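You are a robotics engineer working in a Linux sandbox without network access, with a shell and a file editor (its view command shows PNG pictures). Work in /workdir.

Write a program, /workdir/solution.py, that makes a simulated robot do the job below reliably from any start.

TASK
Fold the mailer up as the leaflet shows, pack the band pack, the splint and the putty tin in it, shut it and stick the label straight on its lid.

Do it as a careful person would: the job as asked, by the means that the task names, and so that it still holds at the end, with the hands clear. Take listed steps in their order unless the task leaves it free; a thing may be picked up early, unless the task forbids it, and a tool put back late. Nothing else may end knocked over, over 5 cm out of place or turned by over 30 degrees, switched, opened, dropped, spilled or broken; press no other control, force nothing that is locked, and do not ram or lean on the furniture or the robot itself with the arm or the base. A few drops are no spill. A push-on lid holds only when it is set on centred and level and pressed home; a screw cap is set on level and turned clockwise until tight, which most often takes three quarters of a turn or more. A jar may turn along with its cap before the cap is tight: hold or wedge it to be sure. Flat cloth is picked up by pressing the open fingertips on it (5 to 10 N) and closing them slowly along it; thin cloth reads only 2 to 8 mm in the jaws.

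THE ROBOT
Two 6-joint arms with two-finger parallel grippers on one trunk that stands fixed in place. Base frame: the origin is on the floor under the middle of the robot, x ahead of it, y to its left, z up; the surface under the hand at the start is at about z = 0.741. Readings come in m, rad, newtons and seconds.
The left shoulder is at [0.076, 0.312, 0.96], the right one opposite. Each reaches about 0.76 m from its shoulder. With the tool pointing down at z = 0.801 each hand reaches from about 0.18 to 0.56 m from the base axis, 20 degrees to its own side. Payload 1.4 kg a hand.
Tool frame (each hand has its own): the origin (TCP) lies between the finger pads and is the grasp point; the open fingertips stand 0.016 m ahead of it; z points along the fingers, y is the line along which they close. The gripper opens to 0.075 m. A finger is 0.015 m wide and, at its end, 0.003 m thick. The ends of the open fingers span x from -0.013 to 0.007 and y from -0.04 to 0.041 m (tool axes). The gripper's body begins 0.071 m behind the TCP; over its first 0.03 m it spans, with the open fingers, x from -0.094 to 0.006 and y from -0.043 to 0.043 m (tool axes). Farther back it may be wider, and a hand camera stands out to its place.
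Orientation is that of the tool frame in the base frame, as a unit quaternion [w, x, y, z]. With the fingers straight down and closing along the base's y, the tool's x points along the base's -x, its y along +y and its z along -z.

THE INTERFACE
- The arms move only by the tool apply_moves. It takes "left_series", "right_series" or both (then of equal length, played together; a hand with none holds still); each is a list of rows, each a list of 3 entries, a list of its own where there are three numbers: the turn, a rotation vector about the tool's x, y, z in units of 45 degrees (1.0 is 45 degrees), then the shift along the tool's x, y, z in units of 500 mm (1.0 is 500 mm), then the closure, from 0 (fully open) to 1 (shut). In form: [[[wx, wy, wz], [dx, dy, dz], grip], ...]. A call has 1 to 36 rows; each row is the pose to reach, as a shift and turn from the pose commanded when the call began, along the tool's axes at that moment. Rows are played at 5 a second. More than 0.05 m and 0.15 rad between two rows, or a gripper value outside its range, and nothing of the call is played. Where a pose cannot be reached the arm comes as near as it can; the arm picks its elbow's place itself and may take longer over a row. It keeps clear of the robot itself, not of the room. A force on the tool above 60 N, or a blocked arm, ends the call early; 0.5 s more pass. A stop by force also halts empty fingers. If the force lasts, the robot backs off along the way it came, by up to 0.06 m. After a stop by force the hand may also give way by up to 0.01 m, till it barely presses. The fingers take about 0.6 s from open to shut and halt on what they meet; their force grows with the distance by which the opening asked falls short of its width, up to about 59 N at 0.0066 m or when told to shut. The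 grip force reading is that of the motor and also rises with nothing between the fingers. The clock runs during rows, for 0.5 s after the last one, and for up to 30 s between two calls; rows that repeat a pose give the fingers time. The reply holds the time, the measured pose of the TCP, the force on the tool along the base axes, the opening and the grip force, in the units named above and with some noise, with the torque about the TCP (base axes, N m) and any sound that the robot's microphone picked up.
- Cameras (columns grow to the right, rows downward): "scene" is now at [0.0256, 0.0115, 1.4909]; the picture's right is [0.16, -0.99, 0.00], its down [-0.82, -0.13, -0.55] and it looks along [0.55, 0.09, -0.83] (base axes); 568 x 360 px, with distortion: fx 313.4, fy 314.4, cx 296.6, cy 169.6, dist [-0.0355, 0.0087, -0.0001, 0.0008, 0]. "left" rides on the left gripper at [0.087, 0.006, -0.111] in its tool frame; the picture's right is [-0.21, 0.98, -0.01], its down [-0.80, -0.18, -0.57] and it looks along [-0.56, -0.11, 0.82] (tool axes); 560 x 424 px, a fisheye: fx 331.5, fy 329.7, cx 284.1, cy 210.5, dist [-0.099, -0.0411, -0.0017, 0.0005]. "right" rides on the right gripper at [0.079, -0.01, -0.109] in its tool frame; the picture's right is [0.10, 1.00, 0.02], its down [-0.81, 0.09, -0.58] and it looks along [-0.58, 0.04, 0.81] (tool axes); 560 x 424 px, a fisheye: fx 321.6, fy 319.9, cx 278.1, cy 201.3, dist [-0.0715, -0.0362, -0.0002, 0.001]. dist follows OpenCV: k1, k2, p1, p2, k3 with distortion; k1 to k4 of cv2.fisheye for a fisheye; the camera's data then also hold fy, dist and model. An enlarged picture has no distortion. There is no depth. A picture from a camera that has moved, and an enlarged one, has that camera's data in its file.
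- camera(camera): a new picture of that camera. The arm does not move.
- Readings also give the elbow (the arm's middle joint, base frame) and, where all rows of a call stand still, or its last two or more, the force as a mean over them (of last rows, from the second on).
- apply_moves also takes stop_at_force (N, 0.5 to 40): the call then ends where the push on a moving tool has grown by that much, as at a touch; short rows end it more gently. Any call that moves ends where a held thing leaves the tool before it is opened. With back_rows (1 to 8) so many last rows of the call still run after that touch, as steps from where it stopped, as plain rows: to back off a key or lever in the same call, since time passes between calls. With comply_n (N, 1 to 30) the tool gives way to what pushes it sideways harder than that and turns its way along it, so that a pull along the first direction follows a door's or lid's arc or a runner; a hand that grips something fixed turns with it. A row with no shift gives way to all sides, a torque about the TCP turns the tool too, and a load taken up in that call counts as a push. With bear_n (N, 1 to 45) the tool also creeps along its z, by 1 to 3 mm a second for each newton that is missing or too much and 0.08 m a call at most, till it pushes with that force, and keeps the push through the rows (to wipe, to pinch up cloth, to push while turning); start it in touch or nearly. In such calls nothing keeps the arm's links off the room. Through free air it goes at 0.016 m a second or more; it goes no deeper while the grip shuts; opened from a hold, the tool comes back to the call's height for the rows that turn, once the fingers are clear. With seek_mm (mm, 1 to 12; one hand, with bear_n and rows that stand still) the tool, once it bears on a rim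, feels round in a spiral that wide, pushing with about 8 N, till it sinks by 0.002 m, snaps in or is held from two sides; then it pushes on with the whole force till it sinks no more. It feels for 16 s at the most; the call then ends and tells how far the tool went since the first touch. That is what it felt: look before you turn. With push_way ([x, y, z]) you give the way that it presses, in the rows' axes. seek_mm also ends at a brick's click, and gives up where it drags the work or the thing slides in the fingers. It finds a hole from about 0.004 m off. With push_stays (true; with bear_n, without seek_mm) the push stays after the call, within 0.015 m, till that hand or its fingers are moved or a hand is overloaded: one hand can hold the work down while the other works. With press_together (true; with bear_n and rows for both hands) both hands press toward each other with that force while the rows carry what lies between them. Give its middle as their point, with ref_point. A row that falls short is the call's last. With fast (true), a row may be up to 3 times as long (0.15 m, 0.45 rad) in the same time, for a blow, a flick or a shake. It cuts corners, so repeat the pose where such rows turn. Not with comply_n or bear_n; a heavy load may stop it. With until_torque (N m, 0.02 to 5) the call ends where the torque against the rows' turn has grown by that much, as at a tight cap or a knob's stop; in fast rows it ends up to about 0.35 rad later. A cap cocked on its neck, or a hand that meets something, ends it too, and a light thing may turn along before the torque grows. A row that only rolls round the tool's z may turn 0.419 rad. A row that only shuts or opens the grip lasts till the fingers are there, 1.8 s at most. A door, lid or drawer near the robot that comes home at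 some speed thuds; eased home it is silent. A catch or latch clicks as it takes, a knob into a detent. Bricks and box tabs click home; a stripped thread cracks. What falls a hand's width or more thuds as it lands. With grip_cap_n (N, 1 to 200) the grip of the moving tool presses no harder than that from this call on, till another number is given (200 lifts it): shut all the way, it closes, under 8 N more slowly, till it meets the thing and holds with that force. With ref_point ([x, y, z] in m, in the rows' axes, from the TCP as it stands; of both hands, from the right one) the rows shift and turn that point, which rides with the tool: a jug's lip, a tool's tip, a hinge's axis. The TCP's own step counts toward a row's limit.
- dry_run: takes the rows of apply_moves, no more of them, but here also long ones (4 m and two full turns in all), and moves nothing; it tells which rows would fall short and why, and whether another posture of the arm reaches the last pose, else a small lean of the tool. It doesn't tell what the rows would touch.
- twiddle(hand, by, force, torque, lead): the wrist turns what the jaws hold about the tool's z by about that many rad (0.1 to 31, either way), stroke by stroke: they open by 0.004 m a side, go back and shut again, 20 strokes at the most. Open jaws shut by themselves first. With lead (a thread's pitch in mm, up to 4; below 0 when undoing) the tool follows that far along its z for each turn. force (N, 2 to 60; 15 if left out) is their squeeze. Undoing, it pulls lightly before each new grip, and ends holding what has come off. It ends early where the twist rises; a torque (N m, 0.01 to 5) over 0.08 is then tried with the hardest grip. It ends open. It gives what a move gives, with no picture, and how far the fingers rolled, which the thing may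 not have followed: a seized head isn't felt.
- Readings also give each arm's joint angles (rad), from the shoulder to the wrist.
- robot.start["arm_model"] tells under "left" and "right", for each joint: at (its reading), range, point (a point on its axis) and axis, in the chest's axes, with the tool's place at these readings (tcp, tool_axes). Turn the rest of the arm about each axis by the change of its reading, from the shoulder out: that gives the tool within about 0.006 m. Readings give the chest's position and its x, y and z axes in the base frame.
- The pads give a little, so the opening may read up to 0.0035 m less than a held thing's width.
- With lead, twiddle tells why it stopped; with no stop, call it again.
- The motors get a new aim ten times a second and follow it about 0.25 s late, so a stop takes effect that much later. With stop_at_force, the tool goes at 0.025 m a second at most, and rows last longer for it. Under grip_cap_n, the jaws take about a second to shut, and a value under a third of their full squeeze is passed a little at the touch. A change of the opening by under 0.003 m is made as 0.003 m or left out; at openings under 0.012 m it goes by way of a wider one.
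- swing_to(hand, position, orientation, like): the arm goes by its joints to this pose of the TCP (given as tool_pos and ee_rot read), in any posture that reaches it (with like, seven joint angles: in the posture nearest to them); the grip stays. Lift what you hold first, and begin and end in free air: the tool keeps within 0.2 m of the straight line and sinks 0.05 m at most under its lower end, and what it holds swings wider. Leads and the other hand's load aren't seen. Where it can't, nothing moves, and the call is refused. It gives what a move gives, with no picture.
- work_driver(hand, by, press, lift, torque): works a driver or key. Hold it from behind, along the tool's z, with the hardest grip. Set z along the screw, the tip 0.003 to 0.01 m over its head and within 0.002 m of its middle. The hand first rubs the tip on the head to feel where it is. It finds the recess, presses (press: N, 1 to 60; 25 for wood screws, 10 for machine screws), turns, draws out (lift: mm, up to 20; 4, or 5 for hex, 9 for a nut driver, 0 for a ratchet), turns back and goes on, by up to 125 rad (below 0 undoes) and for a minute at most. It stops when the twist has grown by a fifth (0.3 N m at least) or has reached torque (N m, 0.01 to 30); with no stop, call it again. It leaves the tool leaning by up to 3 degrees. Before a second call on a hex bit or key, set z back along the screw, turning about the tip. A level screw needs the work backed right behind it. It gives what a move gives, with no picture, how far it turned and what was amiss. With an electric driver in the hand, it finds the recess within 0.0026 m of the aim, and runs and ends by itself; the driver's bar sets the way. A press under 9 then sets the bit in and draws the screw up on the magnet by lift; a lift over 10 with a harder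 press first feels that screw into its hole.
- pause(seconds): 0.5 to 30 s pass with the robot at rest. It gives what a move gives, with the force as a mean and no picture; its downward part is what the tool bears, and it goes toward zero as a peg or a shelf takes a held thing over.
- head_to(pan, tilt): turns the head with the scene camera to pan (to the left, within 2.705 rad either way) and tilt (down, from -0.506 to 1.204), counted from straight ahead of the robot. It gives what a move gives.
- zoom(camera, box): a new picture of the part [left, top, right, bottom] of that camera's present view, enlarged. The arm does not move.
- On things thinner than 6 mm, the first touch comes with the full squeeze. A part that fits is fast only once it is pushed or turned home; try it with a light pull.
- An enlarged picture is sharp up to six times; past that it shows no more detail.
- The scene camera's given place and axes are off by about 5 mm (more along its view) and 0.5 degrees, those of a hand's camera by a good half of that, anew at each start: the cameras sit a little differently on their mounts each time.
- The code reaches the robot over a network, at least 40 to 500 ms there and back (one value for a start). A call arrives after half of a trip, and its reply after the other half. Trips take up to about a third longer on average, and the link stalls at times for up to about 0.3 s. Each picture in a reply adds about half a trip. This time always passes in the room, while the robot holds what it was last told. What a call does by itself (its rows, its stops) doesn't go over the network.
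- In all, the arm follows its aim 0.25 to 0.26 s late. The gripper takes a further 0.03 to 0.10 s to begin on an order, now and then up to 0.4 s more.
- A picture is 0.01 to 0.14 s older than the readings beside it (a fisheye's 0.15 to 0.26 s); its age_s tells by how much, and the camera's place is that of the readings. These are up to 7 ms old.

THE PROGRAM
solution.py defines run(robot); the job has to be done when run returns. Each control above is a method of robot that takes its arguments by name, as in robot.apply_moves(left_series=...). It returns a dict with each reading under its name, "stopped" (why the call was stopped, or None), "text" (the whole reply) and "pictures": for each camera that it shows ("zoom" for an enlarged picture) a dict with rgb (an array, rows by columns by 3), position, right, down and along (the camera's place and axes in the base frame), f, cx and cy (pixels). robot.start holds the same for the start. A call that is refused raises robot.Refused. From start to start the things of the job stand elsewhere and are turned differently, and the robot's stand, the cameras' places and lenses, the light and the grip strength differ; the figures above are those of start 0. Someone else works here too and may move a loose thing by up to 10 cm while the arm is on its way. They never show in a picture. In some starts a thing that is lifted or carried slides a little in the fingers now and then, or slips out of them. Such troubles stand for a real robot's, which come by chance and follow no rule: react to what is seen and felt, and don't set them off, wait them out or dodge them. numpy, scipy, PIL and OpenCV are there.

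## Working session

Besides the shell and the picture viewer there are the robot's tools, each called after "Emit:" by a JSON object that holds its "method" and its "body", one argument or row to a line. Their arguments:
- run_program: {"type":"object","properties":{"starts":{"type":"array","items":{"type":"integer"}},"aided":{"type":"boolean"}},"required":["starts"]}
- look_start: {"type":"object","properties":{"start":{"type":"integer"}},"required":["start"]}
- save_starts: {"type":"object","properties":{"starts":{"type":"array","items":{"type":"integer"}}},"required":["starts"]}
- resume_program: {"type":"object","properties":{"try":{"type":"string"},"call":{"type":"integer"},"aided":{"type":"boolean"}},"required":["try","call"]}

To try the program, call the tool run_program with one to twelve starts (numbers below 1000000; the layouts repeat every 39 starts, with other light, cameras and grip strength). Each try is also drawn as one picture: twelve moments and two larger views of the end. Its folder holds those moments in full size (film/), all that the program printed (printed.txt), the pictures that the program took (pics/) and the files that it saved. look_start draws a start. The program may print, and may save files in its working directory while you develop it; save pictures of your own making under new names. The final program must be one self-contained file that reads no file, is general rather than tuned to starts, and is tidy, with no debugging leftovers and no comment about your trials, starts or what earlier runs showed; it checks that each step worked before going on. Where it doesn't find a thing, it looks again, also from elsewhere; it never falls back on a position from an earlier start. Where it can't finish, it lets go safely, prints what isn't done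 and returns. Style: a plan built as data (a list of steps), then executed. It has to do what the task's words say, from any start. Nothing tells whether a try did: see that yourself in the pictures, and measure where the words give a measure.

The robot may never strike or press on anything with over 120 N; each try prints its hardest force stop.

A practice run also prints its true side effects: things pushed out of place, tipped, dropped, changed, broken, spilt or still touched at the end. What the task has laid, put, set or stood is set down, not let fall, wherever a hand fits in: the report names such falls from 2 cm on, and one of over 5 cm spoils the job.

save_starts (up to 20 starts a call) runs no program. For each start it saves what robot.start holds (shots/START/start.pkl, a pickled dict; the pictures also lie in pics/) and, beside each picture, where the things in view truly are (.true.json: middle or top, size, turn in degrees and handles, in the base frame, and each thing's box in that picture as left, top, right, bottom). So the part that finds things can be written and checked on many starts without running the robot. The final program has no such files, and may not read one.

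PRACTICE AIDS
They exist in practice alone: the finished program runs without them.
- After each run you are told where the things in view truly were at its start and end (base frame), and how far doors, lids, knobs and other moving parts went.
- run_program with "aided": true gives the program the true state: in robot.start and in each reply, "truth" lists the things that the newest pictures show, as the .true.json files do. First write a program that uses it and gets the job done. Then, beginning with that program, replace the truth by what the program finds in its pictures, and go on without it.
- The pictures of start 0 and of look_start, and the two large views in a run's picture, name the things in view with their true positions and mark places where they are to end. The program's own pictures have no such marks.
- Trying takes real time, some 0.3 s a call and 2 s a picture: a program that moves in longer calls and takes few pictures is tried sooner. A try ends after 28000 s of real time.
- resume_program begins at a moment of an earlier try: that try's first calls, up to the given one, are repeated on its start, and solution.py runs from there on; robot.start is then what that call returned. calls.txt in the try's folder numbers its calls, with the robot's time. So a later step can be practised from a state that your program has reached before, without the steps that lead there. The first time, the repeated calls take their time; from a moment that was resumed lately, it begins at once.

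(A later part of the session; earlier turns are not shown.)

```bash
cd /workdir && cut -c1-150 runs/121_start51/log.txt | head -34; ls runs/121_start51/pics/*zoom*.png | wc -l; python3 tools/mont.py tmp/m.png 4 0.65 $(ls runs/121_start51/pics/*zoom*.png | sed -n 2,9p)
```

```text
   [146s] 1/10 lag[3 3 0]: l tip[29 -98 13] z[6 0 -7] F[0 -1 3] o75  
   [148s] 2/10 lag[4 3 1]: l tip[28 -98 12] z[6 0 -7] F[-1 -2 5] o75  
   [151s] 3/10 lag[6 -1 1]: l tip[26 -87 13] z[6 1 -7] F[-1 -7 3] o75  
   [154s] 4/10 lag[5 -2 -0]: l tip[26 -86 14] z[6 1 -7] F[-1 -6 1] o75  
   [156s] 5/10 lag[5 -2 0]: l tip[27 -86 14] z[6 1 -7] F[-1 -8 2] o75  
   [158s] 6/10 lag[-14 -69 -44]: l tip[46 -19 67] z[7 2 -6] F[0 1 -1] o75  
   [160s] 7/10 lag[-13 -75 -47]: l tip[45 -10 81] z[7 3 -6] F[0 0 -1] o75  
   [162s] 8/10 lag[-9 -71 -40]: l tip[41 -10 83] z[6 2 -6] F[2 3 -2] o75  
   [164s] 9/10 lag[-6 -65 -35]: l tip[37 -11 87] z[6 2 -6] F[-1 -1 -1] o75  
   [165s] 10/10 lag[-4 -59 -29]: l tip[36 -10 87] z[6 2 -6] F[1 2 -1] o75  
   [167s] 1/2 lag[2 1 1]: l tip[30 -77 52] z[6 0 -7] F[-1 -2 1] o75  
   [169s] 2/2 lag[1 1 0]: l tip[31 -95 54] z[6 0 -7] F[0 2 0] o75  
   [172s] 1/10 lag[-1 2 -0]: l tip[33 -97 14] z[6 0 -7] F[-1 -1 3] o75  
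   [174s] 2/10 lag[0 2 0]: l tip[32 -97 13] z[6 0 -7] F[2 2 3] o75  
   [177s] 3/10 lag[4 -6 0]: l tip[28 -82 14] z[6 1 -7] F[0 -5 3] o75  
   [180s] 4/10 lag[4 -7 -0]: l tip[28 -81 14] z[6 1 -7] F[-2 -10 1] o75  
   [182s] 5/10 lag[4 -8 -1]: l tip[28 -80 15] z[6 1 -7] F[-0 -10 -1] o75  
   [184s] 6/10 lag[4 -9 -2]: l tip[28 -79 26] z[6 1 -7] F[-2 -6 -1] o75  F=10
   [186s] 7/10 lag[-12 -73 -47]: l tip[44 -12 80] z[7 2 -6] F[0 -0 -1] o75  
   [188s] 8/10 lag[-11 -70 -40]: l tip[43 -11 83] z[6 2 -6] F[0 -1 -1] o75  
   [190s] 9/10 lag[-7 -65 -34]: l tip[39 -11 85] z[6 2 -6] F[-1 -1 -1] o75  
   [191s] 10/10 lag[-3 -59 -29]: l tip[35 -10 88] z[6 2 -6] F[1 0 -2] o75  
   [193s] 1/2 lag[3 2 1]: l tip[29 -78 51] z[6 0 -7] F[-1 -2 1] o75  
   [195s] 2/2 lag[1 0 0]: l tip[31 -94 54] z[6 0 -7] F[0 2 -0] o75  
  SEEN [207s] [460 116 737] -86 err[4 -1] -0.4 c[95] 0s |
26
```

View /workdir/tmp/m.png

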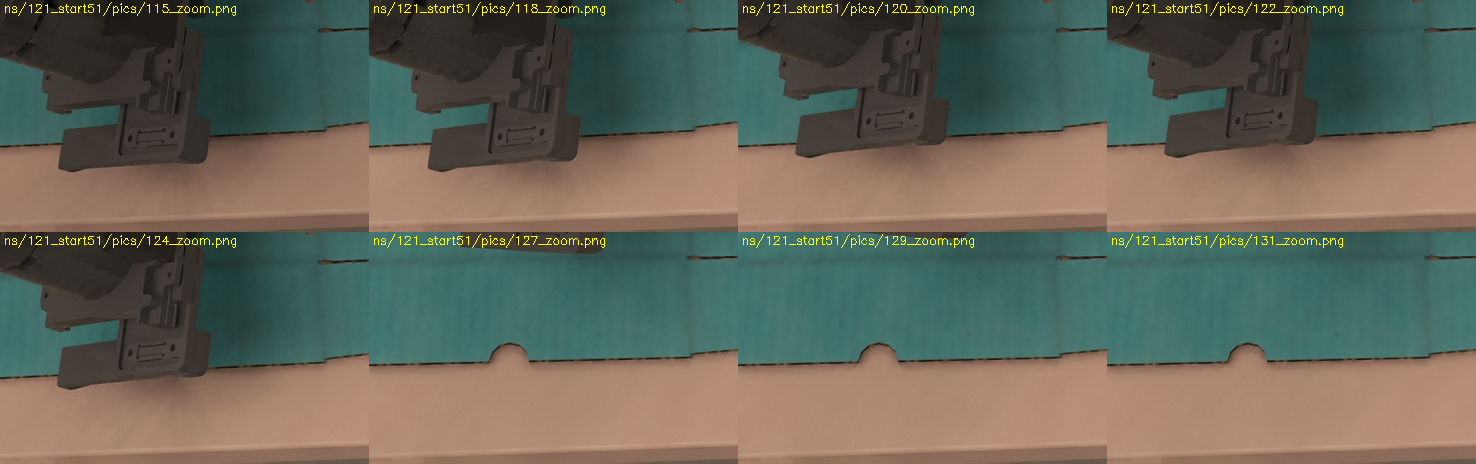

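```bash
cd /workdir && cat > exp/p2.py <<'EOF'
def variant(panel,hinge,out,radius,tilt,lean,skew,flip,push,lift,top):
    hinge, crease = np.array([*hinge, 0.0]), np.cross(out, EZ)
    turns=(rot(EZ*-skew*DEG)@rot(-crease*lean*DEG)@rot(out*tilt*DEG)@axes(-EZ,flip*crease))[None]
    def stop(angle, reach, push=0.0, up=0.0, height=0.0, speed=0.08):
        return touch(hinge + rot(crease * angle * DEG) @ out * reach + EZ * height, EZ, None,
                     out, turns, closure=0, force=up * EZ - push * rot(crease * 0.7 * angle * DEG) @ out,
                     without=(panel,), speed=speed)
    return stop
def trial(b,hand,geo,tilt,lean,skew,push=8.5,lift=2.5,top=10):
    for flip in (1,-1):
        stop=variant(*geo,tilt,lean,skew,flip,push,lift,top);radius=geo[3]
        stops=[stop(0, radius + 8, height=18), stop(0, radius + 8), stop(0, radius + 8, 0, -4),
             stop(0, radius + 1, 7, -4, speed=0.035), stop(0, radius + 1, push, -2, speed=0.04),stop(0, radius + 1, push, 0, speed=0.02)]
        try:
            WHY[0]=0;st=b.plan(hand,stops);break
        except Trouble as e: st=None
    if st is None: log('no plan',tilt,lean,skew);return
    if not b.holds: b.hold([(x, 10) for x in (56, 64, 72, 82)],st,press=25)
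    b.play(b.begin(st)[:5]);t0=b.tip(hand);s=f"T{tilt} L{lean} S{skew} f{flip} lag{b.mailer[:3,:3].T@b.short_of(st)*1e3}:"
    def one(stop_): b.play(Stroke(hand,[stop_],b.mailer@stop_.poses))
    for a,p,l in [(3,push,1),(6,push,1.8),(10,push,lift),(10,push-1.5,lift),(10,push-3,lift),(10,push-4.2,lift),(10,push-5.4,lift)]:
        one(stop(a,radius+1,p,l,speed=0.02));d=b.tip(hand)-t0;F=b.mailer[:3,:3].T@b.arms[hand].force
        s+=f" [{-d@geo[2]:.0f} {d[2]:.0f}|{F@geo[2]:.0f}]"
        if -d@geo[2]>8: break
    log(s);one(stop(3,radius+3,speed=.15));one(stop(8,radius+18))
def go(b):
    geo=("front",(40,-61.5),-EY,63)
    for tilt,lean,skew in [(42,12,9),(42,25,9),(42,35,9),(42,4,9),(42,12,0),(42,12,20),(21,12,9),(21,25,9),(21,4,3),(0,12,0),(0,4,0),(0,0,0),(0,25,0),(0,-4,0),(42,0,0),(-21,12,-9),(42,12,9)]:
        try: trial(b,'left',geo,tilt,lean,skew)
        except Trouble as e: log('trouble',tilt,lean,skew,e)
    b.step_back();find_mailer(b)
EOF
sh r.sh 120_start51 79 p2
```

```text
(no output)
```

Emit:
{"method": "resume_program", "body": {
  "try": "120_start51",
  "call": 79,
  "aided": true
}}

```text
start 51: the program ran to its end; ended at 399 s after 155 calls; force stops 0; side effects: none; picture: runs/122_start51/film.png
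truly, at the start (base frame, m): mailer middle [0.45, 0.119, 0.736], turned -84.0 degrees; band pack middle [0.473, -0.23, 0.743], turned -16.0 degrees; mailer inside top [0.454, 0.119, 0.737], turned -84.0 degrees; splint middle [0.573, 0.466, 0.744], turned 74.0 degrees; putty tin middle [0.482, 0.424, 0.743], turned 27.0 degrees; label middle [0.66, -0.149, 0.809], turned -109.0 degrees; mailer right front ear middle [0.372, -0.017, 0.736], turned to -0.0 degrees (shut 90.0, open 0.0); mailer right inner wall middle [0.472, -0.084, 0.736], turned to 0.0 degrees (shut 90.0, open 0.0); mailer right wall top middle [0.468, -0.05, 0.736], turned to 0.0 degrees (shut 90.0, open 0.0); mailer right outer wall middle [0.464, -0.015, 0.736], turned to 0.0 degrees (shut 90.0, open 0.0); mailer front wall middle [0.358, 0.109, 0.736], turned to 0.0 degrees (shut 90.0, open 0.0); mailer right back ear middle [0.555, 0.002, 0.736], turned to 0.0 degrees (shut 90.0, open 0.0); mailer back wall middle [0.543, 0.129, 0.736], turned to -0.0 degrees (shut 90.0, open 0.0); mailer left front ear middle [0.346, 0.236, 0.736], turned to -0.0 degrees (shut 90.0, open 0.0); mailer left inner wall middle [0.429, 0.322, 0.736], turned to 0.0 degrees (shut 90.0, open 0.0); mailer right lid wing middle [0.647, 0.024, 0.736], turned to 0.0 degrees (shut 90.0, open 0.0)
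truly, at the end (base frame, m): mailer middle [0.458, 0.117, 0.736], turned -87.0 degrees; band pack middle [0.473, -0.23, 0.743], turned -16.0 degrees; mailer inside top [0.462, 0.117, 0.737], turned -87.0 degrees; splint middle [0.573, 0.466, 0.744], turned 74.0 degrees; putty tin middle [0.482, 0.424, 0.743], turned 27.0 degrees; label middle [0.66, -0.149, 0.809], turned -109.0 degrees; mailer left inner wall middle [0.447, 0.321, 0.736], turned to -0.0 degrees (shut 90.0, open 0.0); mailer left front ear middle [0.359, 0.239, 0.736], turned to 0.0 degrees (shut 90.0, open 0.0); mailer left wall top middle [0.449, 0.287, 0.736], turned to -0.0 degrees (shut 90.0, open 0.0); mailer left outer wall middle [0.45, 0.252, 0.736], turned to 0.1 degrees (shut 90.0, open 0.0); mailer left back ear middle [0.542, 0.249, 0.736], turned to 0.0 degrees (shut 90.0, open 0.0); mailer front wall middle [0.365, 0.112, 0.736], turned to 0.3 degrees (shut 90.0, open 0.0)
truly, parts that move: mailer right front ear turns from 90 (shut) to 0 (open) degrees: -0 at the start, -0 to -0 on the way, 0 at the end; mailer right inner wall turns from 90 (shut) to 0 (open) degrees: 0 at the start, 0 to 0 on the way, -0 at the end; mailer right wall top turns from 90 (shut) to 0 (open) degrees: 0 at the start, 0 to 0 on the way, 0 at the end; mailer right outer wall turns from 90 (shut) to 0 (open) degrees: 0 at the start, 0 to 0.1 on the way, 0 at the end; mailer front wall turns from 90 (shut) to 0 (open) degrees: 0 at the start, 0 to 9 on the way, 0.3 at the end; mailer right back ear turns from 90 (shut) to 0 (open) degrees: 0 at the start, 0 to 0.1 on the way, 0.1 at the end; mailer back wall turns from 90 (shut) to 0 (open) degrees: -0 at the start, -0 to -0 on the way, 0 at the end;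 mailer left front ear turns from 90 (shut) to 0 (open) degrees: -0 at the start, -0 to -0 on the way, 0 at the end
```

```bash
cd /workdir && cut -c1-150 runs/122_start51/log.txt | head -34
```

```text
T42 L12 S9 f1 lag[6 -2 0]: [0 0|7] [1 5|7] [1 8|8] [-0 8|5] [-1 8|6] [20 22|3]
T42 L25 S9 f1 lag[5 -2 -1]: [0 0|9] [0 3|8] [0 7|7] [-0 8|7] [-1 7|3] [26 32|0]
T42 L35 S9 f1 lag[4 -1 -1]: [0 1|8] [1 4|9] [1 7|7] [41 46|0]
T42 L4 S9 f1 lag[3 -4 -1]: [0 1|8] [0 4|8] [1 9|3] [0 9|2] [-1 9|3] [26 21|-1]
T42 L12 S0 f1 lag[5 -6 -1]: [0 1|6] [0 5|7] [1 8|9] [-0 8|6] [-1 8|5] [22 24|0]
T42 L12 S20 f1 lag[5 -5 -1]: [-0 0|9] [0 4|7] [1 9|9] [-1 9|5] [-2 8|2] [19 19|-1]
T21 L12 S9 f1 lag[4 -7 -2]: [0 1|7] [0 5|7] [1 9|8] [39 35|-1]
T21 L25 S9 f1 lag[8 -7 -2]: [-1 1|7] [-0 4|6] [49 53|-0]
T21 L4 S3 f1 lag[1 -9 -3]: [0 2|6] [0 5|7] [0 8|6] [-0 8|8] [19 16|1]
T0 L12 S0 f1 lag[4 -9 -4]: [-0 -0|7] [0 4|7] [28 24|3]
T0 L4 S0 f1 lag[0 -9 -2]: [0 0|8] [0 1|6] [1 2|6] [-0 3|7] [1 6|3] [2 7|4] [0 7|-1]
T0 L0 S0 f1 lag[3 -10 -3]: [-0 1|9] [29 10|2]
T0 L25 S0 f1 lag[3 -8 -3]: [0 2|6] [29 29|1]
T0 L-4 S0 f1 lag[-0 -42 -10]: [0 0|2] [0 1|2] [1 2|3] [-2 2|1] [-6 3|-1] [-10 3|-2] [-18 3|0]
T42 L0 S0 f1 lag[5 -10 -3]: [-0 -0|6] [28 14|0]
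   >> [368s]  left hand out of reach, approached as far as the arm can: row 10 (row 10: the arm would meet the other arm; short by 0.002 m and 0.052 r
trouble -21 12 -9 the left hand was stopped on its way @trial>begin>travel
T42 L12 S9 f1 lag[7 -9 -1]: [-0 1|6] [0 5|7] [1 9|7] [-0 9|4] [-2 9|7] [11 18|-1]
  SEEN [399s] [461 115 737] -87 err[3 -2] -0.1 c[95] 0s |
```

```bash
cd /workdir && cat > exp/p3.py <<'EOF'
def mk(geo,tilt,skew):
    panel,hinge,out,radius=geo
    hinge, crease = np.array([*hinge, 0.0]), np.cross(out, EZ)
    def stop(lean,angle, reach, push=0.0, up=0.0, height=0.0, speed=0.08):
        turns=(rot(EZ*-skew*DEG)@rot(-crease*lean*DEG)@rot(out*tilt*DEG)@axes(-EZ,crease))[None]
        return touch(hinge + rot(crease * angle * DEG) @ out * (radius+reach) + EZ * height, EZ, None,
                     out, turns, closure=0, force=up * EZ - push * out, without=(panel,), speed=speed)
    return stop
def trial(b,hand,geo,tilt,skew,l0,press,seq):
    stop=mk(geo,tilt,skew)
    st=b.plan(hand,[stop(l0,0,8,height=18), stop(l0,0,8), stop(l0,0,8,0,-4), stop(l0,0,1,7,-4, speed=0.035), stop(l0,0,1,4,-press, speed=0.06)])
    if not b.holds: b.hold([(x, 10) for x in (56, 64, 72, 82)],st,press=25)
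    b.play(b.begin(st));t0=b.tip(hand);s=f"T{tilt} S{skew} L{l0} P{press} lag{b.mailer[:3,:3].T@b.short_of(st)*1e3}:"
    def one(stop_): b.play(Stroke(hand,[stop_],b.mailer@stop_.poses))
    for l,a,p,u in seq:
        one(stop(l,a,1,p,u,speed=0.03));F=b.mailer[:3,:3].T@b.arms[hand].force
        d=apply(inverse(b.mailer)@b.arms[hand].at,np.array([(-1,39,16),(-1,-39,16)])*MM)*1e3;d=d[np.argmax(d@geo[2])]
        s+=f" L{l}[{d[1]+124.5:.0f} {d[2]:.0f}|{F@geo[2]:.0f} {F[2]:.0f}]"
        if d[1]+124.5>25: break
    shot(b,(26,-120,15),.1)
    log(s,'front',TRUE_ANGLES.get('front'));one(stop(l,3,3,speed=.15));one(stop(l,8,18))
def go(b):
    BRACE[:2]=0.6
    geo=("front",(40,-61.5),-EY,63)
    for tilt,skew,l0,press,seq in [
      (0,0,4,10,[(4,0,10,-10),(4,0,10,-3),(12,0,10,-2),(20,0,10,-2),(30,0,10,-2),(42,0,10,-2),(42,0,12,-2)]),
      (42,4,4,10,[(4,0,10,-10),(4,0,10,-3),(12,0,10,-2),(20,0,10,-2),(30,0,10,-2),(42,0,10,-2),(42,0,12,-2)]),
      (42,4,25,15,[(25,0,10,-15),(25,0,14,-15),(25,0,18,-15)]),
      (0,0,20,15,[(20,0,10,-15),(20,0,14,-15),(20,0,18,-15)]),
      (21,4,8,15,[(8,0,14,-15),(8,0,11,-3),(20,0,11,-2),(32,0,11,-2),(45,0,11,-2)]),
      (0,0,4,4,[(4,0,8,-2),(4,3,8,1),(4,6,8,2),(4,10,6,2.5),(4,10,4,2.5),(4,10,3,2.5),(4,10,2,2.5)]),
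      ]:
        try: trial(b,'left',geo,tilt,skew,l0,press,seq)
        except Trouble as e: log('trouble',tilt,l0,skew,e)
    b.step_back();find_mailer(b)
EOF
sh r.sh 120_start51 79 p3
```

```text
(no output)
```

Emit:
{"method": "resume_program", "body": {
  "try": "120_start51",
  "call": 79,
  "aided": true
}}

```text
start 51: the program ran to its end; ended at 224 s after 49 calls; force stops 0; side effects: none; picture: runs/123_start51/film.png
truly, at the start (base frame, m): mailer middle [0.45, 0.119, 0.736], turned -84.0 degrees; band pack middle [0.473, -0.23, 0.743], turned -16.0 degrees; mailer inside top [0.454, 0.119, 0.737], turned -84.0 degrees; splint middle [0.573, 0.466, 0.744], turned 74.0 degrees; putty tin middle [0.482, 0.424, 0.743], turned 27.0 degrees; label middle [0.66, -0.149, 0.809], turned -109.0 degrees; mailer right front ear middle [0.372, -0.017, 0.736], turned to -0.0 degrees (shut 90.0, open 0.0); mailer right inner wall middle [0.472, -0.084, 0.736], turned to 0.0 degrees (shut 90.0, open 0.0); mailer right wall top middle [0.468, -0.05, 0.736], turned to 0.0 degrees (shut 90.0, open 0.0); mailer right outer wall middle [0.464, -0.015, 0.736], turned to 0.0 degrees (shut 90.0, open 0.0); mailer front wall middle [0.358, 0.109, 0.736], turned to 0.0 degrees (shut 90.0, open 0.0); mailer right back ear middle [0.555, 0.002, 0.736], turned to 0.0 degrees (shut 90.0, open 0.0); mailer back wall middle [0.543, 0.129, 0.736], turned to -0.0 degrees (shut 90.0, open 0.0); mailer left front ear middle [0.346, 0.236, 0.736], turned to -0.0 degrees (shut 90.0, open 0.0); mailer left inner wall middle [0.429, 0.322, 0.736], turned to 0.0 degrees (shut 90.0, open 0.0); mailer right lid wing middle [0.647, 0.024, 0.736], turned to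 0.0 degrees (shut 90.0, open 0.0)
truly, at the end (base frame, m): mailer middle [0.435, 0.11, 0.736], turned -84.0 degrees; band pack middle [0.473, -0.23, 0.743], turned -16.0 degrees; mailer inside top [0.439, 0.111, 0.737], turned -84.0 degrees; splint middle [0.573, 0.466, 0.744], turned 74.0 degrees; putty tin middle [0.482, 0.424, 0.743], turned 27.0 degrees; label middle [0.66, -0.149, 0.809], turned -109.0 degrees; mailer left inner wall middle [0.414, 0.313, 0.736], turned to -0.0 degrees (shut 90.0, open 0.0); mailer left wall top middle [0.418, 0.279, 0.736], turned to -0.0 degrees (shut 90.0, open 0.0); mailer left front ear middle [0.331, 0.228, 0.736], turned to 0.0 degrees (shut 90.0, open 0.0); mailer left outer wall middle [0.421, 0.245, 0.736], turned to 0.2 degrees (shut 90.0, open 0.0); mailer left back ear middle [0.513, 0.246, 0.736], turned to 0.0 degrees (shut 90.0, open 0.0); mailer front wall middle [0.343, 0.101, 0.736], turned to 0.1 degrees (shut 90.0, open 0.0)
truly, parts that move: mailer right front ear turns from 90 (shut) to 0 (open) degrees: -0 at the start, -0 to -0 on the way, 0 at the end; mailer right inner wall turns from 90 (shut) to 0 (open) degrees: 0 at the start, 0 to 0 on the way, -0 at the end; mailer right wall top turns from 90 (shut) to 0 (open) degrees: 0 at the start, 0 to 0 on the way, 0 at the end; mailer right outer wall turns from 90 (shut) to 0 (open) degrees: 0 at the start, 0 to 0 on the way, 0 at the end; mailer front wall turns from 90 (shut) to 0 (open) degrees: 0 at the start, 0 to 1.3 on the way, 0.1 at the end; mailer right back ear turns from 90 (shut) to 0 (open) degrees: 0 at the start, 0 to 0 on the way, 0 at the end; mailer back wall turns from 90 (shut) to 0 (open) degrees: -0 at the start, -0 to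 -0 on the way, -0 at the end; mailer left front ear turns from 90 (shut) to 0 (open) degrees: -0 at the start, -0 to -0 on the way, 0 at the end
```

```bash
cd /workdir && cut -c1-220 runs/123_start51/log.txt | head -34
```

```text
trouble 0 4 0 the right hand has no room at stop 0 of its stroke @go>trial>hold>holding_pose>plan_stroke
T42 S4 L4 P10 lag[7 -0 2]: L4[2 4|10 7] L4[3 5|10 1] L12[2 6|8 3] L20[1 6|7 4] L30[-0 6|8 5] L42[-1 6|10 6] L42[-1 6|14 8] front 1.3
T42 S4 L25 P15 lag[9 2 4]: L25[-1 4|8 19] L25[1 5|12 15] L25[2 5|17 16] front 1.1
   >> [190s] stopped in row 4 (left hand): the arm was blocked (hand on something outside); the commanded pose is now the measured one  one
trouble 0 20 0 a hand was stopped in its stroke @trial>one
   MOVED mailer [204s] [-11 -2 0] 0 
T21 S4 L8 P15 lag[-4 -42 -7]: L8[76 6|1 1] front 0.1
   >> [211s]  left hand out of reach, approached as far as the arm can: row 5 (row 5: the arm would meet the other arm; short by 0.007 m and 0.017 rad) trial
trouble 0 4 0 a hand was stopped in its stroke @go>trial
  SEEN [224s] [438 109 737] -84 err[3 -1] -0.3 c[96] 0s |
```

```bash
cd /workdir && cat > exp/p4.py <<'EOF'
def trial(b,x,push,top,spots,brace):
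    BRACE[:2]=brace;hand='left'
    st=b.plan(hand,prising("front",(x,-61.5),-EY,63,top,push,3.5,42))
    b.hold(spots,st,press=28);log('hold',b.tip('right'),b.holds['right'][1])
    b.play(b.begin(st)[:5]);s=f"x{x} P{push} B{brace}:"
    for k in range(6,11):
        b.play(st[k:k+1]);F=b.mailer[:3,:3].T@b.arms[hand].force;shot(b,(26,-120,15),.1)
        lag=b.mailer[:3,:3].T@b.short_of(st[:k+1])*1e3
        s+=f" {TRUE_ANGLES['front']:.0f}:lag{lag}F{F}h{b.tip('right')[:2]}"
        if lag[1]<-30: break
    log(s);b.play(st[-2:]);b.step_back();find_mailer(b)
    return b.angles['front']>6
def go(b):
    for a in [(48,9,30,[(x,10) for x in (52,58,64,72)],.55),(48,12,30,[(x,10) for x in (52,58,64,72)],.6),(48,15,30,[(x,10) for x in (52,58,64,72,82)],.65)]:
        try:
            if trial(b,*a): break
        except Trouble as e: log('trouble',e);b.recover()
EOF
sh r.sh 120_start51 79 p4
```

```text
(no output)
```

Emit:
{"method": "resume_program", "body": {
  "try": "120_start51",
  "call": 79,
  "aided": true
}}

```text
start 51: the program ran to its end; ended at 249 s after 53 calls; force stops 0; side effects: none; picture: runs/124_start51/film.png
truly, at the start (base frame, m): mailer middle [0.45, 0.119, 0.736], turned -84.0 degrees; band pack middle [0.473, -0.23, 0.743], turned -16.0 degrees; mailer inside top [0.454, 0.119, 0.737], turned -84.0 degrees; splint middle [0.573, 0.466, 0.744], turned 74.0 degrees; putty tin middle [0.482, 0.424, 0.743], turned 27.0 degrees; label middle [0.66, -0.149, 0.809], turned -109.0 degrees; mailer right front ear middle [0.372, -0.017, 0.736], turned to -0.0 degrees (shut 90.0, open 0.0); mailer right inner wall middle [0.472, -0.084, 0.736], turned to 0.0 degrees (shut 90.0, open 0.0); mailer right wall top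 middle [0.468, -0.05, 0.736], turned to 0.0 degrees (shut 90.0, open 0.0); mailer right outer wall middle [0.464, -0.015, 0.736], turned to 0.0 degrees (shut 90.0, open 0.0); mailer front wall middle [0.358, 0.109, 0.736], turned to 0.0 degrees (shut 90.0, open 0.0); mailer right back ear middle [0.555, 0.002, 0.736], turned to 0.0 degrees (shut 90.0, open 0.0); mailer back wall middle [0.543, 0.129, 0.736], turned to -0.0 degrees (shut 90.0, open 0.0); mailer left front ear middle [0.346, 0.236, 0.736], turned to -0.0 degrees (shut 90.0, open 0.0); mailer left inner wall middle [0.429, 0.322, 0.736], turned to 0.0 degrees (shut 90.0, open 0.0); mailer right lid wing middle [0.647, 0.024, 0.736], turned to 0.0 degrees (shut 90.0, open 0.0)
truly, at the end (base frame, m): mailer middle [0.431, 0.117, 0.736], turned -85.0 degrees; band pack middle [0.473, -0.23, 0.743], turned -16.0 degrees; mailer inside top [0.435, 0.118, 0.737], turned -85.0 degrees; splint middle [0.573, 0.466, 0.744], turned 74.0 degrees; putty tin middle [0.482, 0.424, 0.743], turned 27.0 degrees; label middle [0.66, -0.149, 0.809], turned -109.0 degrees; mailer left inner wall middle [0.411, 0.321, 0.736], turned to -0.0 degrees (shut 90.0, open 0.0); mailer left wall top middle [0.415, 0.287, 0.736], turned to 0.0 degrees (shut 90.0, open 0.0); mailer left front ear middle [0.327, 0.236, 0.736], turned to 0.0 degrees (shut 90.0, open 0.0); mailer left outer wall middle [0.418, 0.252, 0.736], turned to 0.1 degrees (shut 90.0, open 0.0); mailer left back ear middle [0.51, 0.253, 0.736], turned to 0.1 degrees (shut 90.0, open 0.0); mailer front wall middle [0.338, 0.109, 0.736], turned to 0.1 degrees (shut 90.0, open 0.0)
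truly, parts that move: mailer right front ear turns from 90 (shut) to 0 (open) degrees: -0 at the start, -0 to -0 on the way, 0 at the end; mailer right inner wall turns from 90 (shut) to 0 (open) degrees: 0 at the start, 0 to 0 on the way, 0 at the end; mailer right wall top turns from 90 (shut) to 0 (open) degrees: 0 at the start, 0 to 0 on the way, 0 at the end; mailer right outer wall turns from 90 (shut) to 0 (open) degrees: 0 at the start, 0 to 0.1 on the way, 0 at the end; mailer front wall turns from 90 (shut) to 0 (open) degrees: 0 at the start, 0 to 10.8 on the way, 0.1 at the end; mailer right back ear turns from 90 (shut) to 0 (open) degrees: 0 at the start, 0 to 0.1 on the way, 0.1 at the end; mailer back wall turns from 90 (shut) to 0 (open) degrees: -0 at the start, -0 to -0 on the way, -0 at the end; mailer left front ear turns from 90 (shut) to 0 (open) degrees: -0 at the start, -0 to -0 on the way, 0 at the end
```

```bash
cd /workdir && cut -c1-320 runs/124_start51/log.txt | head -34
```

```text
hold [53 3 -5] [-0 -0 -25]
x48 P9 B0.55: 3:lag[4 -2 2]F[-0 -7 -1]h[52 1] 9:lag[4 -2 3]F[-1 -8 -3]h[52 1] 0:lag[-10 -62 -35]F[-1 -1 -0]h[52 1]
  SEEN [170s] [454 117 737] -84 err[4 -2] -0.1 c[96] 0s |
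hold [54 5 -6] [-0 -0 -25]
x48 P12 B0.6: 4:lag[4 -4 2]F[0 -11 -2]h[52 -0] 11:lag[4 -4 0]F[-1 -11 -6]h[53 -0] 0:lag[-11 -90 -58]F[2 3 -1]h[53 -2]
  SEEN [209s] [453 117 737] -84 err[3 -2] -0.1 c[95] 0s |
hold [56 5 -4] [-0 -0 -26]
   MOVED mailer [234s] [-5 0 0] -1 
   MOVED mailer [234s] [-7 0 0] 0 run>go>trial>shot>close_up
x48 P15 B0.65: 5:lag[5 -5 1]F[-1 -13 -4]h[54 -1] 9:lag[5 -5 2]F[-0 -13 -1]h[54 -1] 0:lag[-6 -99 -57]F[0 2 0]h[54 -7]
   MOVED mailer [237s] [-8 -2 0] 0 
  SEEN [248s] [434 116 737] -85 err[3 -1] 0.3 c[95] 0s |
```

```bash
cd /workdir && cat > exp/p5.py <<'EOF'
def mk(geo,tilt,skew):
    panel,hinge,out,radius=geo
    hinge, crease = np.array([*hinge, 0.0]), np.cross(out, EZ)
    def stop(lean,angle, reach, push=0.0, up=0.0, height=0.0, speed=0.08):
        turns=(rot(EZ*-skew*DEG)@rot(-crease*lean*DEG)@rot(out*tilt*DEG)@axes(-EZ,crease))[None]
        return touch(hinge + rot(crease * angle * DEG) @ out * (radius+reach) + EZ * height, EZ, None,
                     out, turns, closure=0, force=up * EZ - push * rot(crease * 0.7*angle * DEG)@out, without=(panel,), speed=speed)
    return stop
def trial(b,hand,geo,tilt,skew,l0,seq):
    stop=mk(geo,tilt,skew)
    st=b.plan(hand,[stop(l0,0,8,height=18), stop(l0,0,8), stop(l0,0,8,0,-4), stop(l0,0,1,7,-4, speed=0.035)])
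    if not b.holds: b.hold([(x, 10) for x in (56, 64, 72, 82)],st,press=25)
    b.play(b.begin(st));log(f"T{tilt} S{skew} L{l0}")
    def one(stop_): b.play(Stroke(hand,[stop_],b.mailer@stop_.poses))
    for l,a,p,u in seq:
        one(stop(l,a,1,p,u,speed=0.02));b.rig.wait(1);F=b.mailer[:3,:3].T@b.arms[hand].force
        d=apply(inverse(b.mailer)@b.arms[hand].at,np.array([(7,37.5,16),(7,-37.5,16)])*MM)*1e3;d=d[np.argmax(d@geo[2])]
        shot(b,(0,-90,15),.2)
        log(f" L{l} a{a} p{p} u{u:.1f}: x{d[0]:.1f} y{d[1]+124.5:.1f} z{d[2]:.1f} F {F[0]:.1f} {F[1]:.1f} {F[2]:.1f} front {TRUE_ANGLES['front']:.1f} rel {d[2]-63*math.sin(TRUE_ANGLES['front']*DEG):.1f}",TRUTH['mailer']['tilt'])
        if d[1]+124.5>40: break
    one(stop(l,3,3,speed=.15));one(stop(l,8,18))
def go(b):
    BRACE[:2]=0.55
    geo=("front",(44,-61.5),-EY,63)
    trial(b,'left',geo,42,9,12,[(12,0,12,-2),(12,0,12,0)]+[(12,a,12,3.5*min(1,a/12)) for a in (2,4,6,8,10,11,12,13,14,15,16,17,18,20,22,25,28,31)])
    b.step_back();find_mailer(b)
EOF
sh r.sh 120_start51 79 p5
```

```text
(no output)
```

Emit:
{"method": "resume_program", "body": {
  "try": "120_start51",
  "call": 79,
  "aided": true
}}

```text
start 51: the program ran to its end; ended at 203 s after 51 calls; force stops 0; side effects: none; picture: runs/125_start51/film.png
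truly, at the start (base frame, m): mailer middle [0.45, 0.119, 0.736], turned -84.0 degrees; band pack middle [0.473, -0.23, 0.743], turned -16.0 degrees; mailer inside top [0.454, 0.119, 0.737], turned -84.0 degrees; splint middle [0.573, 0.466, 0.744], turned 74.0 degrees; putty tin middle [0.482, 0.424, 0.743], turned 27.0 degrees; label middle [0.66, -0.149, 0.809], turned -109.0 degrees; mailer right front ear middle [0.372, -0.017, 0.736], turned to -0.0 degrees (shut 90.0, open 0.0); mailer right inner wall middle [0.472, -0.084, 0.736], turned to 0.0 degrees (shut 90.0, open 0.0); mailer right wall top middle [0.468, -0.05, 0.736], turned to 0.0 degrees (shut 90.0, open 0.0); mailer right outer wall middle [0.464, -0.015, 0.736], turned to 0.0 degrees (shut 90.0, open 0.0); mailer front wall middle [0.358, 0.109, 0.736], turned to 0.0 degrees (shut 90.0, open 0.0); mailer right back ear middle [0.555, 0.002, 0.736], turned to 0.0 degrees (shut 90.0, open 0.0); mailer back wall middle [0.543, 0.129, 0.736], turned to -0.0 degrees (shut 90.0, open 0.0); mailer left front ear middle [0.346, 0.236, 0.736], turned to -0.0 degrees (shut 90.0, open 0.0); mailer left inner wall middle [0.429, 0.322, 0.736], turned to 0.0 degrees (shut 90.0, open 0.0); mailer right lid wing middle [0.647, 0.024, 0.736], turned to 0.0 degrees (shut 90.0, open 0.0)
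truly, at the end (base frame, m): mailer middle [0.452, 0.118, 0.736], turned -85.0 degrees; band pack middle [0.473, -0.23, 0.743], turned -16.0 degrees; mailer inside top [0.456, 0.118, 0.737], turned -85.0 degrees; splint middle [0.573, 0.466, 0.744], turned 74.0 degrees; putty tin middle [0.482, 0.424, 0.743], turned 27.0 degrees; label middle [0.66, -0.149, 0.809], turned -109.0 degrees; mailer left inner wall middle [0.432, 0.321, 0.736], turned to -0.0 degrees (shut 90.0, open 0.0); mailer left front ear middle [0.348, 0.236, 0.736], turned to 0.0 degrees (shut 90.0, open 0.0); mailer left wall top middle [0.436, 0.287, 0.736], turned to -0.0 degrees (shut 90.0, open 0.0); mailer left outer wall middle [0.439, 0.252, 0.736], turned to 0.1 degrees (shut 90.0, open 0.0); mailer left back ear middle [0.531, 0.253, 0.736], turned to 0.0 degrees (shut 90.0, open 0.0); mailer front wall middle [0.359, 0.109, 0.736], turned to 0.0 degrees (shut 90.0, open 0.0)
truly, parts that move: mailer right front ear turns from 90 (shut) to 0 (open) degrees: -0 at the start, -0 to -0 on the way, 0 at the end; mailer right inner wall turns from 90 (shut) to 0 (open) degrees: 0 at the start, 0 to 0 on the way, -0 at the end; mailer right wall top turns from 90 (shut) to 0 (open) degrees: 0 at the start, 0 to 0 on the way, -0 at the end; mailer right outer wall turns from 90 (shut) to 0 (open) degrees: 0 at the start, 0 to 0 on the way, 0 at the end; mailer front wall turns from 90 (shut) to 0 (open) degrees: 0 at the start, 0 to 10.8 on the way, 0 at the end; mailer right back ear turns from 90 (shut) to 0 (open) degrees: 0 at the start, 0 to 0 on the way, 0 at the end; mailer back wall turns from 90 (shut) to 0 (open) degrees: -0 at the start, -0 to -0 on the way, 0 at the end; mailer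 left front ear turns from 90 (shut) to 0 (open) degrees: -0 at the start, -0 to -0 on the way, 0 at the end
```

```bash
cd /workdir && cut -c1-320 runs/125_start51/log.txt | head -34
```

```text
T42 S9 L12
 L12 a0 p12 u-2.0: x34.0 y5.9 z0.8 F -1.4 -10.9 2.9 front -0.0 rel 0.8 0
 L12 a0 p12 u0.0: x34.4 y6.2 z1.2 F -1.2 -11.1 1.2 front 0.1 rel 1.1 0
 L12 a2 p12 u0.6: x34.4 y6.2 z1.3 F -1.4 -9.4 0.0 front 0.1 rel 1.2 0
 L12 a4 p12 u1.2: x34.5 y6.4 z2.2 F -0.9 -10.9 -1.5 front 1.0 rel 1.1 0
 L12 a6 p12 u1.8: x34.3 y6.7 z5.9 F -0.8 -10.2 -1.6 front 4.1 rel 1.4 0
 L12 a8 p12 u2.3: x34.4 y6.9 z6.9 F -1.0 -10.0 -0.9 front 5.2 rel 1.2 0
 L12 a10 p12 u2.9: x34.5 y7.2 z10.2 F -0.6 -11.2 -2.5 front 8.2 rel 1.2 0
 L12 a11 p12 u3.2: x34.6 y7.4 z12.2 F -0.5 -10.0 -2.6 front 9.8 rel 1.5 0
 L12 a12 p12 u3.5: x34.6 y7.6 z13.1 F -1.4 -11.0 -2.1 front 10.7 rel 1.4 0
 L12 a13 p12 u3.5: x34.7 y7.7 z13.2 F -0.3 -9.9 -2.3 front 10.7 rel 1.5 0
 L12 a14 p12 u3.5: x51.7 y94.1 z52.7 F -0.0 0.6 -3.1 front 0.0 rel 52.7 0
  SEEN [202s] [455 116 737] -85 err[3 -2] 0.3 c[95] 0s |
```

```bash
cd /workdir && python3 tools/mont.py tmp/m.png 2 1.3 $(ls runs/125_start51/pics/*zoom*.png | sed -n '1p;10p')
```

```text
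(no output)
```

View /workdir/tmp/m.png

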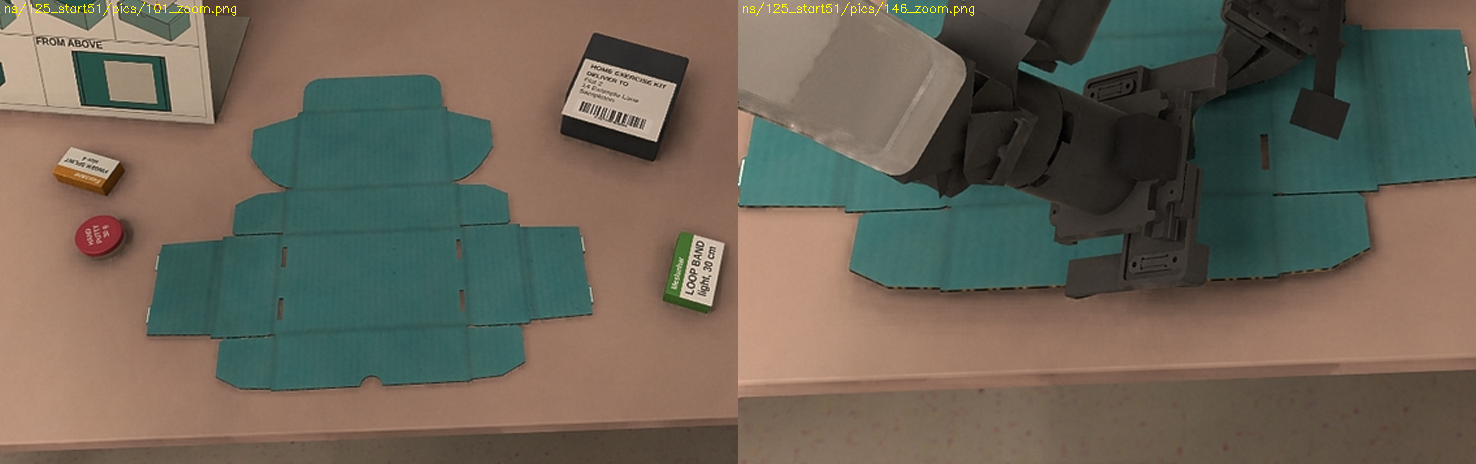

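```bash
cd /workdir && python3 - <<'EOF'
s=open('exp/p5.py').read()
s=s[:s.index('def go')]
s=s.replace("b.play(b.begin(st));log(f\"T{tilt} S{skew} L{l0}\")","b.play(b.begin(st));s=f\"T{tilt} S{skew} L{l0}:\"")
a=s.index('        log(f" L{l}');e=s.index('\n',a)
s=s[:a]+"        s+=f\" {TRUE_ANGLES['front']:.1f}({d[2]-63*math.sin(TRUE_ANGLES['front']*DEG):.1f}|{F[1]:.0f},{F[2]:.0f})\""+s[e:]
s=s.replace("    one(stop(l,3,3,speed=.15));one(stop(l,8,18))","    log(s);one(stop(l,a,3,speed=.15));one(stop(12,8,22));return TRUE_ANGLES['front']>15").replace("b.rig.wait(1);","")
s+='''
def go(b):
    BRACE[:2]=0.55
    geo=("front",(44,-61.5),-EY,63)
    for tilt,skew,l0,follow,P in [(42,9,25,0,10),(42,20,12,0,10),(42,9,5,0,10),(42,9,12,1,10),(42,3,6,1,10),(21,3,6,1,10)]:
      try:
        if trial(b,'left',geo,tilt,skew,l0,[(l0,0,P,0)]+[(l0-follow*a,a,P,3.5*min(1,a/12)) for a in (7,10,12,14,16,18,21,25,30)]): break
      except Trouble as e: log(e)
    b.step_back();find_mailer(b)
'''
open('exp/p6.py','w').write(s)
EOF
sh r.sh 120_start51 79 p6
```

```text
(no output)
```

Emit:
{"method": "resume_program", "body": {
  "try": "120_start51",
  "call": 79,
  "aided": true
}}

```text
start 51: the program ran to its end; ended at 281 s after 118 calls; force stops 0; side effects: none; picture: runs/126_start51/film.png
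truly, at the start (base frame, m): mailer middle [0.45, 0.119, 0.736], turned -84.0 degrees; band pack middle [0.473, -0.23, 0.743], turned -16.0 degrees; mailer inside top [0.454, 0.119, 0.737], turned -84.0 degrees; splint middle [0.573, 0.466, 0.744], turned 74.0 degrees; putty tin middle [0.482, 0.424, 0.743], turned 27.0 degrees; label middle [0.66, -0.149, 0.809], turned -109.0 degrees; mailer right front ear middle [0.372, -0.017, 0.736], turned to -0.0 degrees (shut 90.0, open 0.0); mailer right inner wall middle [0.472, -0.084, 0.736], turned to 0.0 degrees (shut 90.0, open 0.0); mailer right wall top middle [0.468, -0.05, 0.736], turned to 0.0 degrees (shut 90.0, open 0.0); mailer right outer wall middle [0.464, -0.015, 0.736], turned to 0.0 degrees (shut 90.0, open 0.0); mailer front wall middle [0.358, 0.109, 0.736], turned to 0.0 degrees (shut 90.0, open 0.0); mailer right back ear middle [0.555, 0.002, 0.736], turned to 0.0 degrees (shut 90.0, open 0.0); mailer back wall middle [0.543, 0.129, 0.736], turned to -0.0 degrees (shut 90.0, open 0.0); mailer left front ear middle [0.346, 0.236, 0.736], turned to -0.0 degrees (shut 90.0, open 0.0); mailer left inner wall middle [0.429, 0.322, 0.736], turned to 0.0 degrees (shut 90.0, open 0.0); mailer right lid wing middle [0.647, 0.024, 0.736], turned to 0.0 degrees (shut 90.0, open 0.0)
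truly, at the end (base frame, m): mailer middle [0.463, 0.113, 0.736], turned -86.0 degrees; band pack middle [0.473, -0.23, 0.743], turned -16.0 degrees; mailer inside top [0.467, 0.113, 0.737], turned -86.0 degrees; splint middle [0.573, 0.466, 0.744], turned 74.0 degrees; putty tin middle [0.482, 0.424, 0.743], turned 27.0 degrees; label middle [0.66, -0.149, 0.809], turned -109.0 degrees; mailer left inner wall middle [0.448, 0.316, 0.736], turned to -0.0 degrees (shut 90.0, open 0.0); mailer left front ear middle [0.362, 0.233, 0.736], turned to 0.0 degrees (shut 90.0, open 0.0); mailer left wall top middle [0.45, 0.282, 0.736], turned to -0.0 degrees (shut 90.0, open 0.0); mailer left outer wall middle [0.453, 0.247, 0.736], turned to 0.0 degrees (shut 90.0, open 0.0); mailer left back ear middle [0.545, 0.246, 0.736], turned to 0.0 degrees (shut 90.0, open 0.0); mailer front wall middle [0.37, 0.106, 0.736], turned to 0.1 degrees (shut 90.0, open 0.0)
truly, parts that move: mailer right front ear turns from 90 (shut) to 0 (open) degrees: -0 at the start, -0 to -0 on the way, 0 at the end; mailer right inner wall turns from 90 (shut) to 0 (open) degrees: 0 at the start, 0 to 0 on the way, -0 at the end; mailer right wall top turns from 90 (shut) to 0 (open) degrees: 0 at the start, 0 to 0 on the way, -0 at the end; mailer right outer wall turns from 90 (shut) to 0 (open) degrees: 0 at the start, 0 to 0 on the way, 0 at the end; mailer front wall turns from 90 (shut) to 0 (open) degrees: 0 at the start, 0 to 13.4 on the way, 0.1 at the end; mailer right back ear turns from 90 (shut) to 0 (open) degrees: 0 at the start, 0 to 0 on the way, 0 at the end; mailer back wall turns from 90 (shut) to 0 (open) degrees: -0 at the start, -0 to -0 on the way, -0 at the end; mailer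 left front ear turns from 90 (shut) to 0 (open) degrees: -0 at the start, -0 to -0 on the way, 0 at the end
```

```bash
cd /workdir && cut -c1-320 runs/126_start51/log.txt | head -34
```

```text
T42 S9 L25: -0.0(1.8|-14,6) 3.2(2.4|-8,-1) 7.3(2.6|-9,-2) 9.8(2.4|-8,1) 11.2(2.8|-9,-2) 11.9(2.5|-10,-2) 0.0(53.4|2,-1)
T42 S20 L12: 0.2(0.6|-13,1) 5.1(0.8|-12,-2) 8.4(1.2|-10,-3) 11.0(1.0|-10,-2) 12.4(1.3|-7,-4) 0.0(29.9|-6,-1)
T42 S9 L5: 0.1(0.3|-10,1) 4.4(0.8|-7,-1) 7.6(0.8|-9,-2) 9.1(1.0|-9,-3) 11.5(1.0|-10,-2) 12.2(1.4|-9,-4) 0.0(33.1|-2,-3)
T42 S9 L12: 0.0(1.1|-10,0) 5.5(0.6|-11,-1) 8.0(0.5|-11,-1) 10.0(0.5|-10,-1) 11.5(0.7|-9,-1) 12.9(0.5|-10,-1) 0.1(17.0|-7,-2) 0.1(21.0|-13,1) 0.1(28.3|-13,4) 0.1(40.3|-17,7)
T42 S3 L6: 0.3(0.8|-9,-0) 5.7(0.2|-13,0) 9.0(-0.1|-13,0) 10.0(0.1|-13,1) 11.4(0.4|-10,-1) 13.3(1.4|-9,-2) 0.0(17.3|-11,0) 0.0(21.6|-12,2) 0.0(29.5|-17,5) 0.0(40.8|-19,6)
   >> [266s] stopped in row 10 (left hand): the arm was blocked (hand on something outside); the commanded pose is now the measured one  trial
a hand was stopped in its stroke @go>trial
   MOVED mailer [273s] [4 1 0] -1 go>step_back>travel>follow
  SEEN [280s] [466 111 737] -86 err[3 -2] 0.0 c[96] 0s |
```

```bash
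cd /workdir && cat > exp/p7.py <<'EOF'
def trial(b,hand,panel,hinge,out,radius,top,push,lift,spots,tilt,names):
    st=b.plan(hand,prising(panel,hinge,out,radius,top,push,lift,tilt))
    b.hold(spots,st,press=25)
    b.play(b.begin(st)[:5]);s=f"{panel} P{push} z{(inverse(b.mailer)@st.poses[0])[:3,2]*9}:"
    for k in range(6,11):
        b.play(st[k:k+1]);b.rig.wait(1);F=b.mailer[:3,:3].T@b.arms[hand].force;shot(b,(*hinge,15),.15)
        lag=b.mailer[:3,:3].T@b.short_of(st[:k+1])*1e3
        s+=" "+'/'.join('%.0f'%TRUE_ANGLES[n] for n in names)+f":lag{lag}F{F}"
        if np.linalg.norm(lag)>30: break
    log(s);b.play(st[-2:]);b.angles[panel]=10;b.step_back();find_mailer(b)
def go(b):
    for a in [("left", "left wing", (-92.2, 192), -EX, 53.5, 35, 8.5,2.7, [(45, 195), (45, 175)],0,['left wing']),
              ("right", "right inner", (170, 0), EX, 63.7, 48, 8,2.4, [(-25,0),(-45,0)],0,['right outer','right top','right inner']),
              ("left", "left front ear", (-100, -87), -EX, 57, 40, 7,1.5, [(40, -90), (60, -90)],0,['left front ear']),
              ("right", "right back ear", (100, 87), EX, 57, 40, 7,1.5, [(-40, 90), (-60, 90)],0,['right back ear']),]:
        try: trial(b,*a)
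        except Trouble as e: log('trouble',e);b.recover()
EOF
sh r.sh 120_start51 79 p7
```

```text
(no output)
```

Emit:
{"method": "resume_program", "body": {
  "try": "120_start51",
  "call": 79,
  "aided": true
}}

```text
start 51: the program ran to its end; ended at 315 s after 101 calls; force stops 0; side effects: none; picture: runs/127_start51/film.png
truly, at the start (base frame, m): mailer middle [0.45, 0.119, 0.736], turned -84.0 degrees; band pack middle [0.473, -0.23, 0.743], turned -16.0 degrees; mailer inside top [0.454, 0.119, 0.737], turned -84.0 degrees; splint middle [0.573, 0.466, 0.744], turned 74.0 degrees; putty tin middle [0.482, 0.424, 0.743], turned 27.0 degrees; label middle [0.66, -0.149, 0.809], turned -109.0 degrees; mailer right front ear middle [0.372, -0.017, 0.736], turned to -0.0 degrees (shut 90.0, open 0.0); mailer right inner wall middle [0.472, -0.084, 0.736], turned to 0.0 degrees (shut 90.0, open 0.0); mailer right wall top middle [0.468, -0.05, 0.736], turned to 0.0 degrees (shut 90.0, open 0.0); mailer right outer wall middle [0.464, -0.015, 0.736], turned to 0.0 degrees (shut 90.0, open 0.0); mailer front wall middle [0.358, 0.109, 0.736], turned to 0.0 degrees (shut 90.0, open 0.0); mailer right back ear middle [0.555, 0.002, 0.736], turned to 0.0 degrees (shut 90.0, open 0.0); mailer back wall middle [0.543, 0.129, 0.736], turned to -0.0 degrees (shut 90.0, open 0.0); mailer left front ear middle [0.346, 0.236, 0.736], turned to -0.0 degrees (shut 90.0, open 0.0); mailer left inner wall middle [0.429, 0.322, 0.736], turned to 0.0 degrees (shut 90.0, open 0.0); mailer right lid wing middle [0.647, 0.024, 0.736], turned to 0.0 degrees (shut 90.0, open 0.0)
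truly, at the end (base frame, m): mailer middle [0.453, 0.121, 0.736], turned -85.0 degrees; band pack middle [0.473, -0.23, 0.743], turned -16.0 degrees; mailer inside top [0.457, 0.121, 0.737], turned -85.0 degrees; splint middle [0.573, 0.466, 0.744], turned 74.0 degrees; putty tin middle [0.482, 0.424, 0.743], turned 27.0 degrees; label middle [0.66, -0.149, 0.809], turned -109.0 degrees; mailer left inner wall middle [0.435, 0.324, 0.736], turned to -0.0 degrees (shut 90.0, open 0.0); mailer left front ear middle [0.351, 0.239, 0.744], turned to 18.4 degrees (shut 90.0, open 0.0); mailer left wall top middle [0.438, 0.29, 0.736], turned to -0.0 degrees (shut 90.0, open 0.0); mailer left outer wall middle [0.441, 0.255, 0.736], turned to 0.0 degrees (shut 90.0, open 0.0); mailer left back ear middle [0.533, 0.255, 0.736], turned to 0.0 degrees (shut 90.0, open 0.0); mailer front wall middle [0.36, 0.113, 0.736], turned to -0.0 degrees (shut 90.0, open 0.0)
truly, parts that move: mailer right front ear turns from 90 (shut) to 0 (open) degrees: -0 at the start, -0 to -0 on the way, 0 at the end; mailer right inner wall turns from 90 (shut) to 0 (open) degrees: 0 at the start, -0.3 to 13.3 on the way, -0.2 at the end; mailer right wall top turns from 90 (shut) to 0 (open) degrees: 0 at the start, -0.1 to 13.5 on the way, -0.1 at the end; mailer right outer wall turns from 90 (shut) to 0 (open) degrees: 0 at the start, 0 to 2.4 on the way, 0.5 at the end; mailer front wall turns from 90 (shut) to 0 (open) degrees: 0 at the start, 0 to 0 on the way, -0 at the end; mailer right back ear turns from 90 (shut) to 0 (open) degrees: 0 at the start, 0 to 44.2 on the way, 20.4 at the end; mailer back wall turns from 90 (shut) to 0 (open) degrees: -0 at the start, -0 to -0 on the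 way, -0 at the end; mailer left front ear turns from 90 (shut) to 0 (open) degrees: -0 at the start, -0 to 40.9 on the way, 18.4 at the end
```

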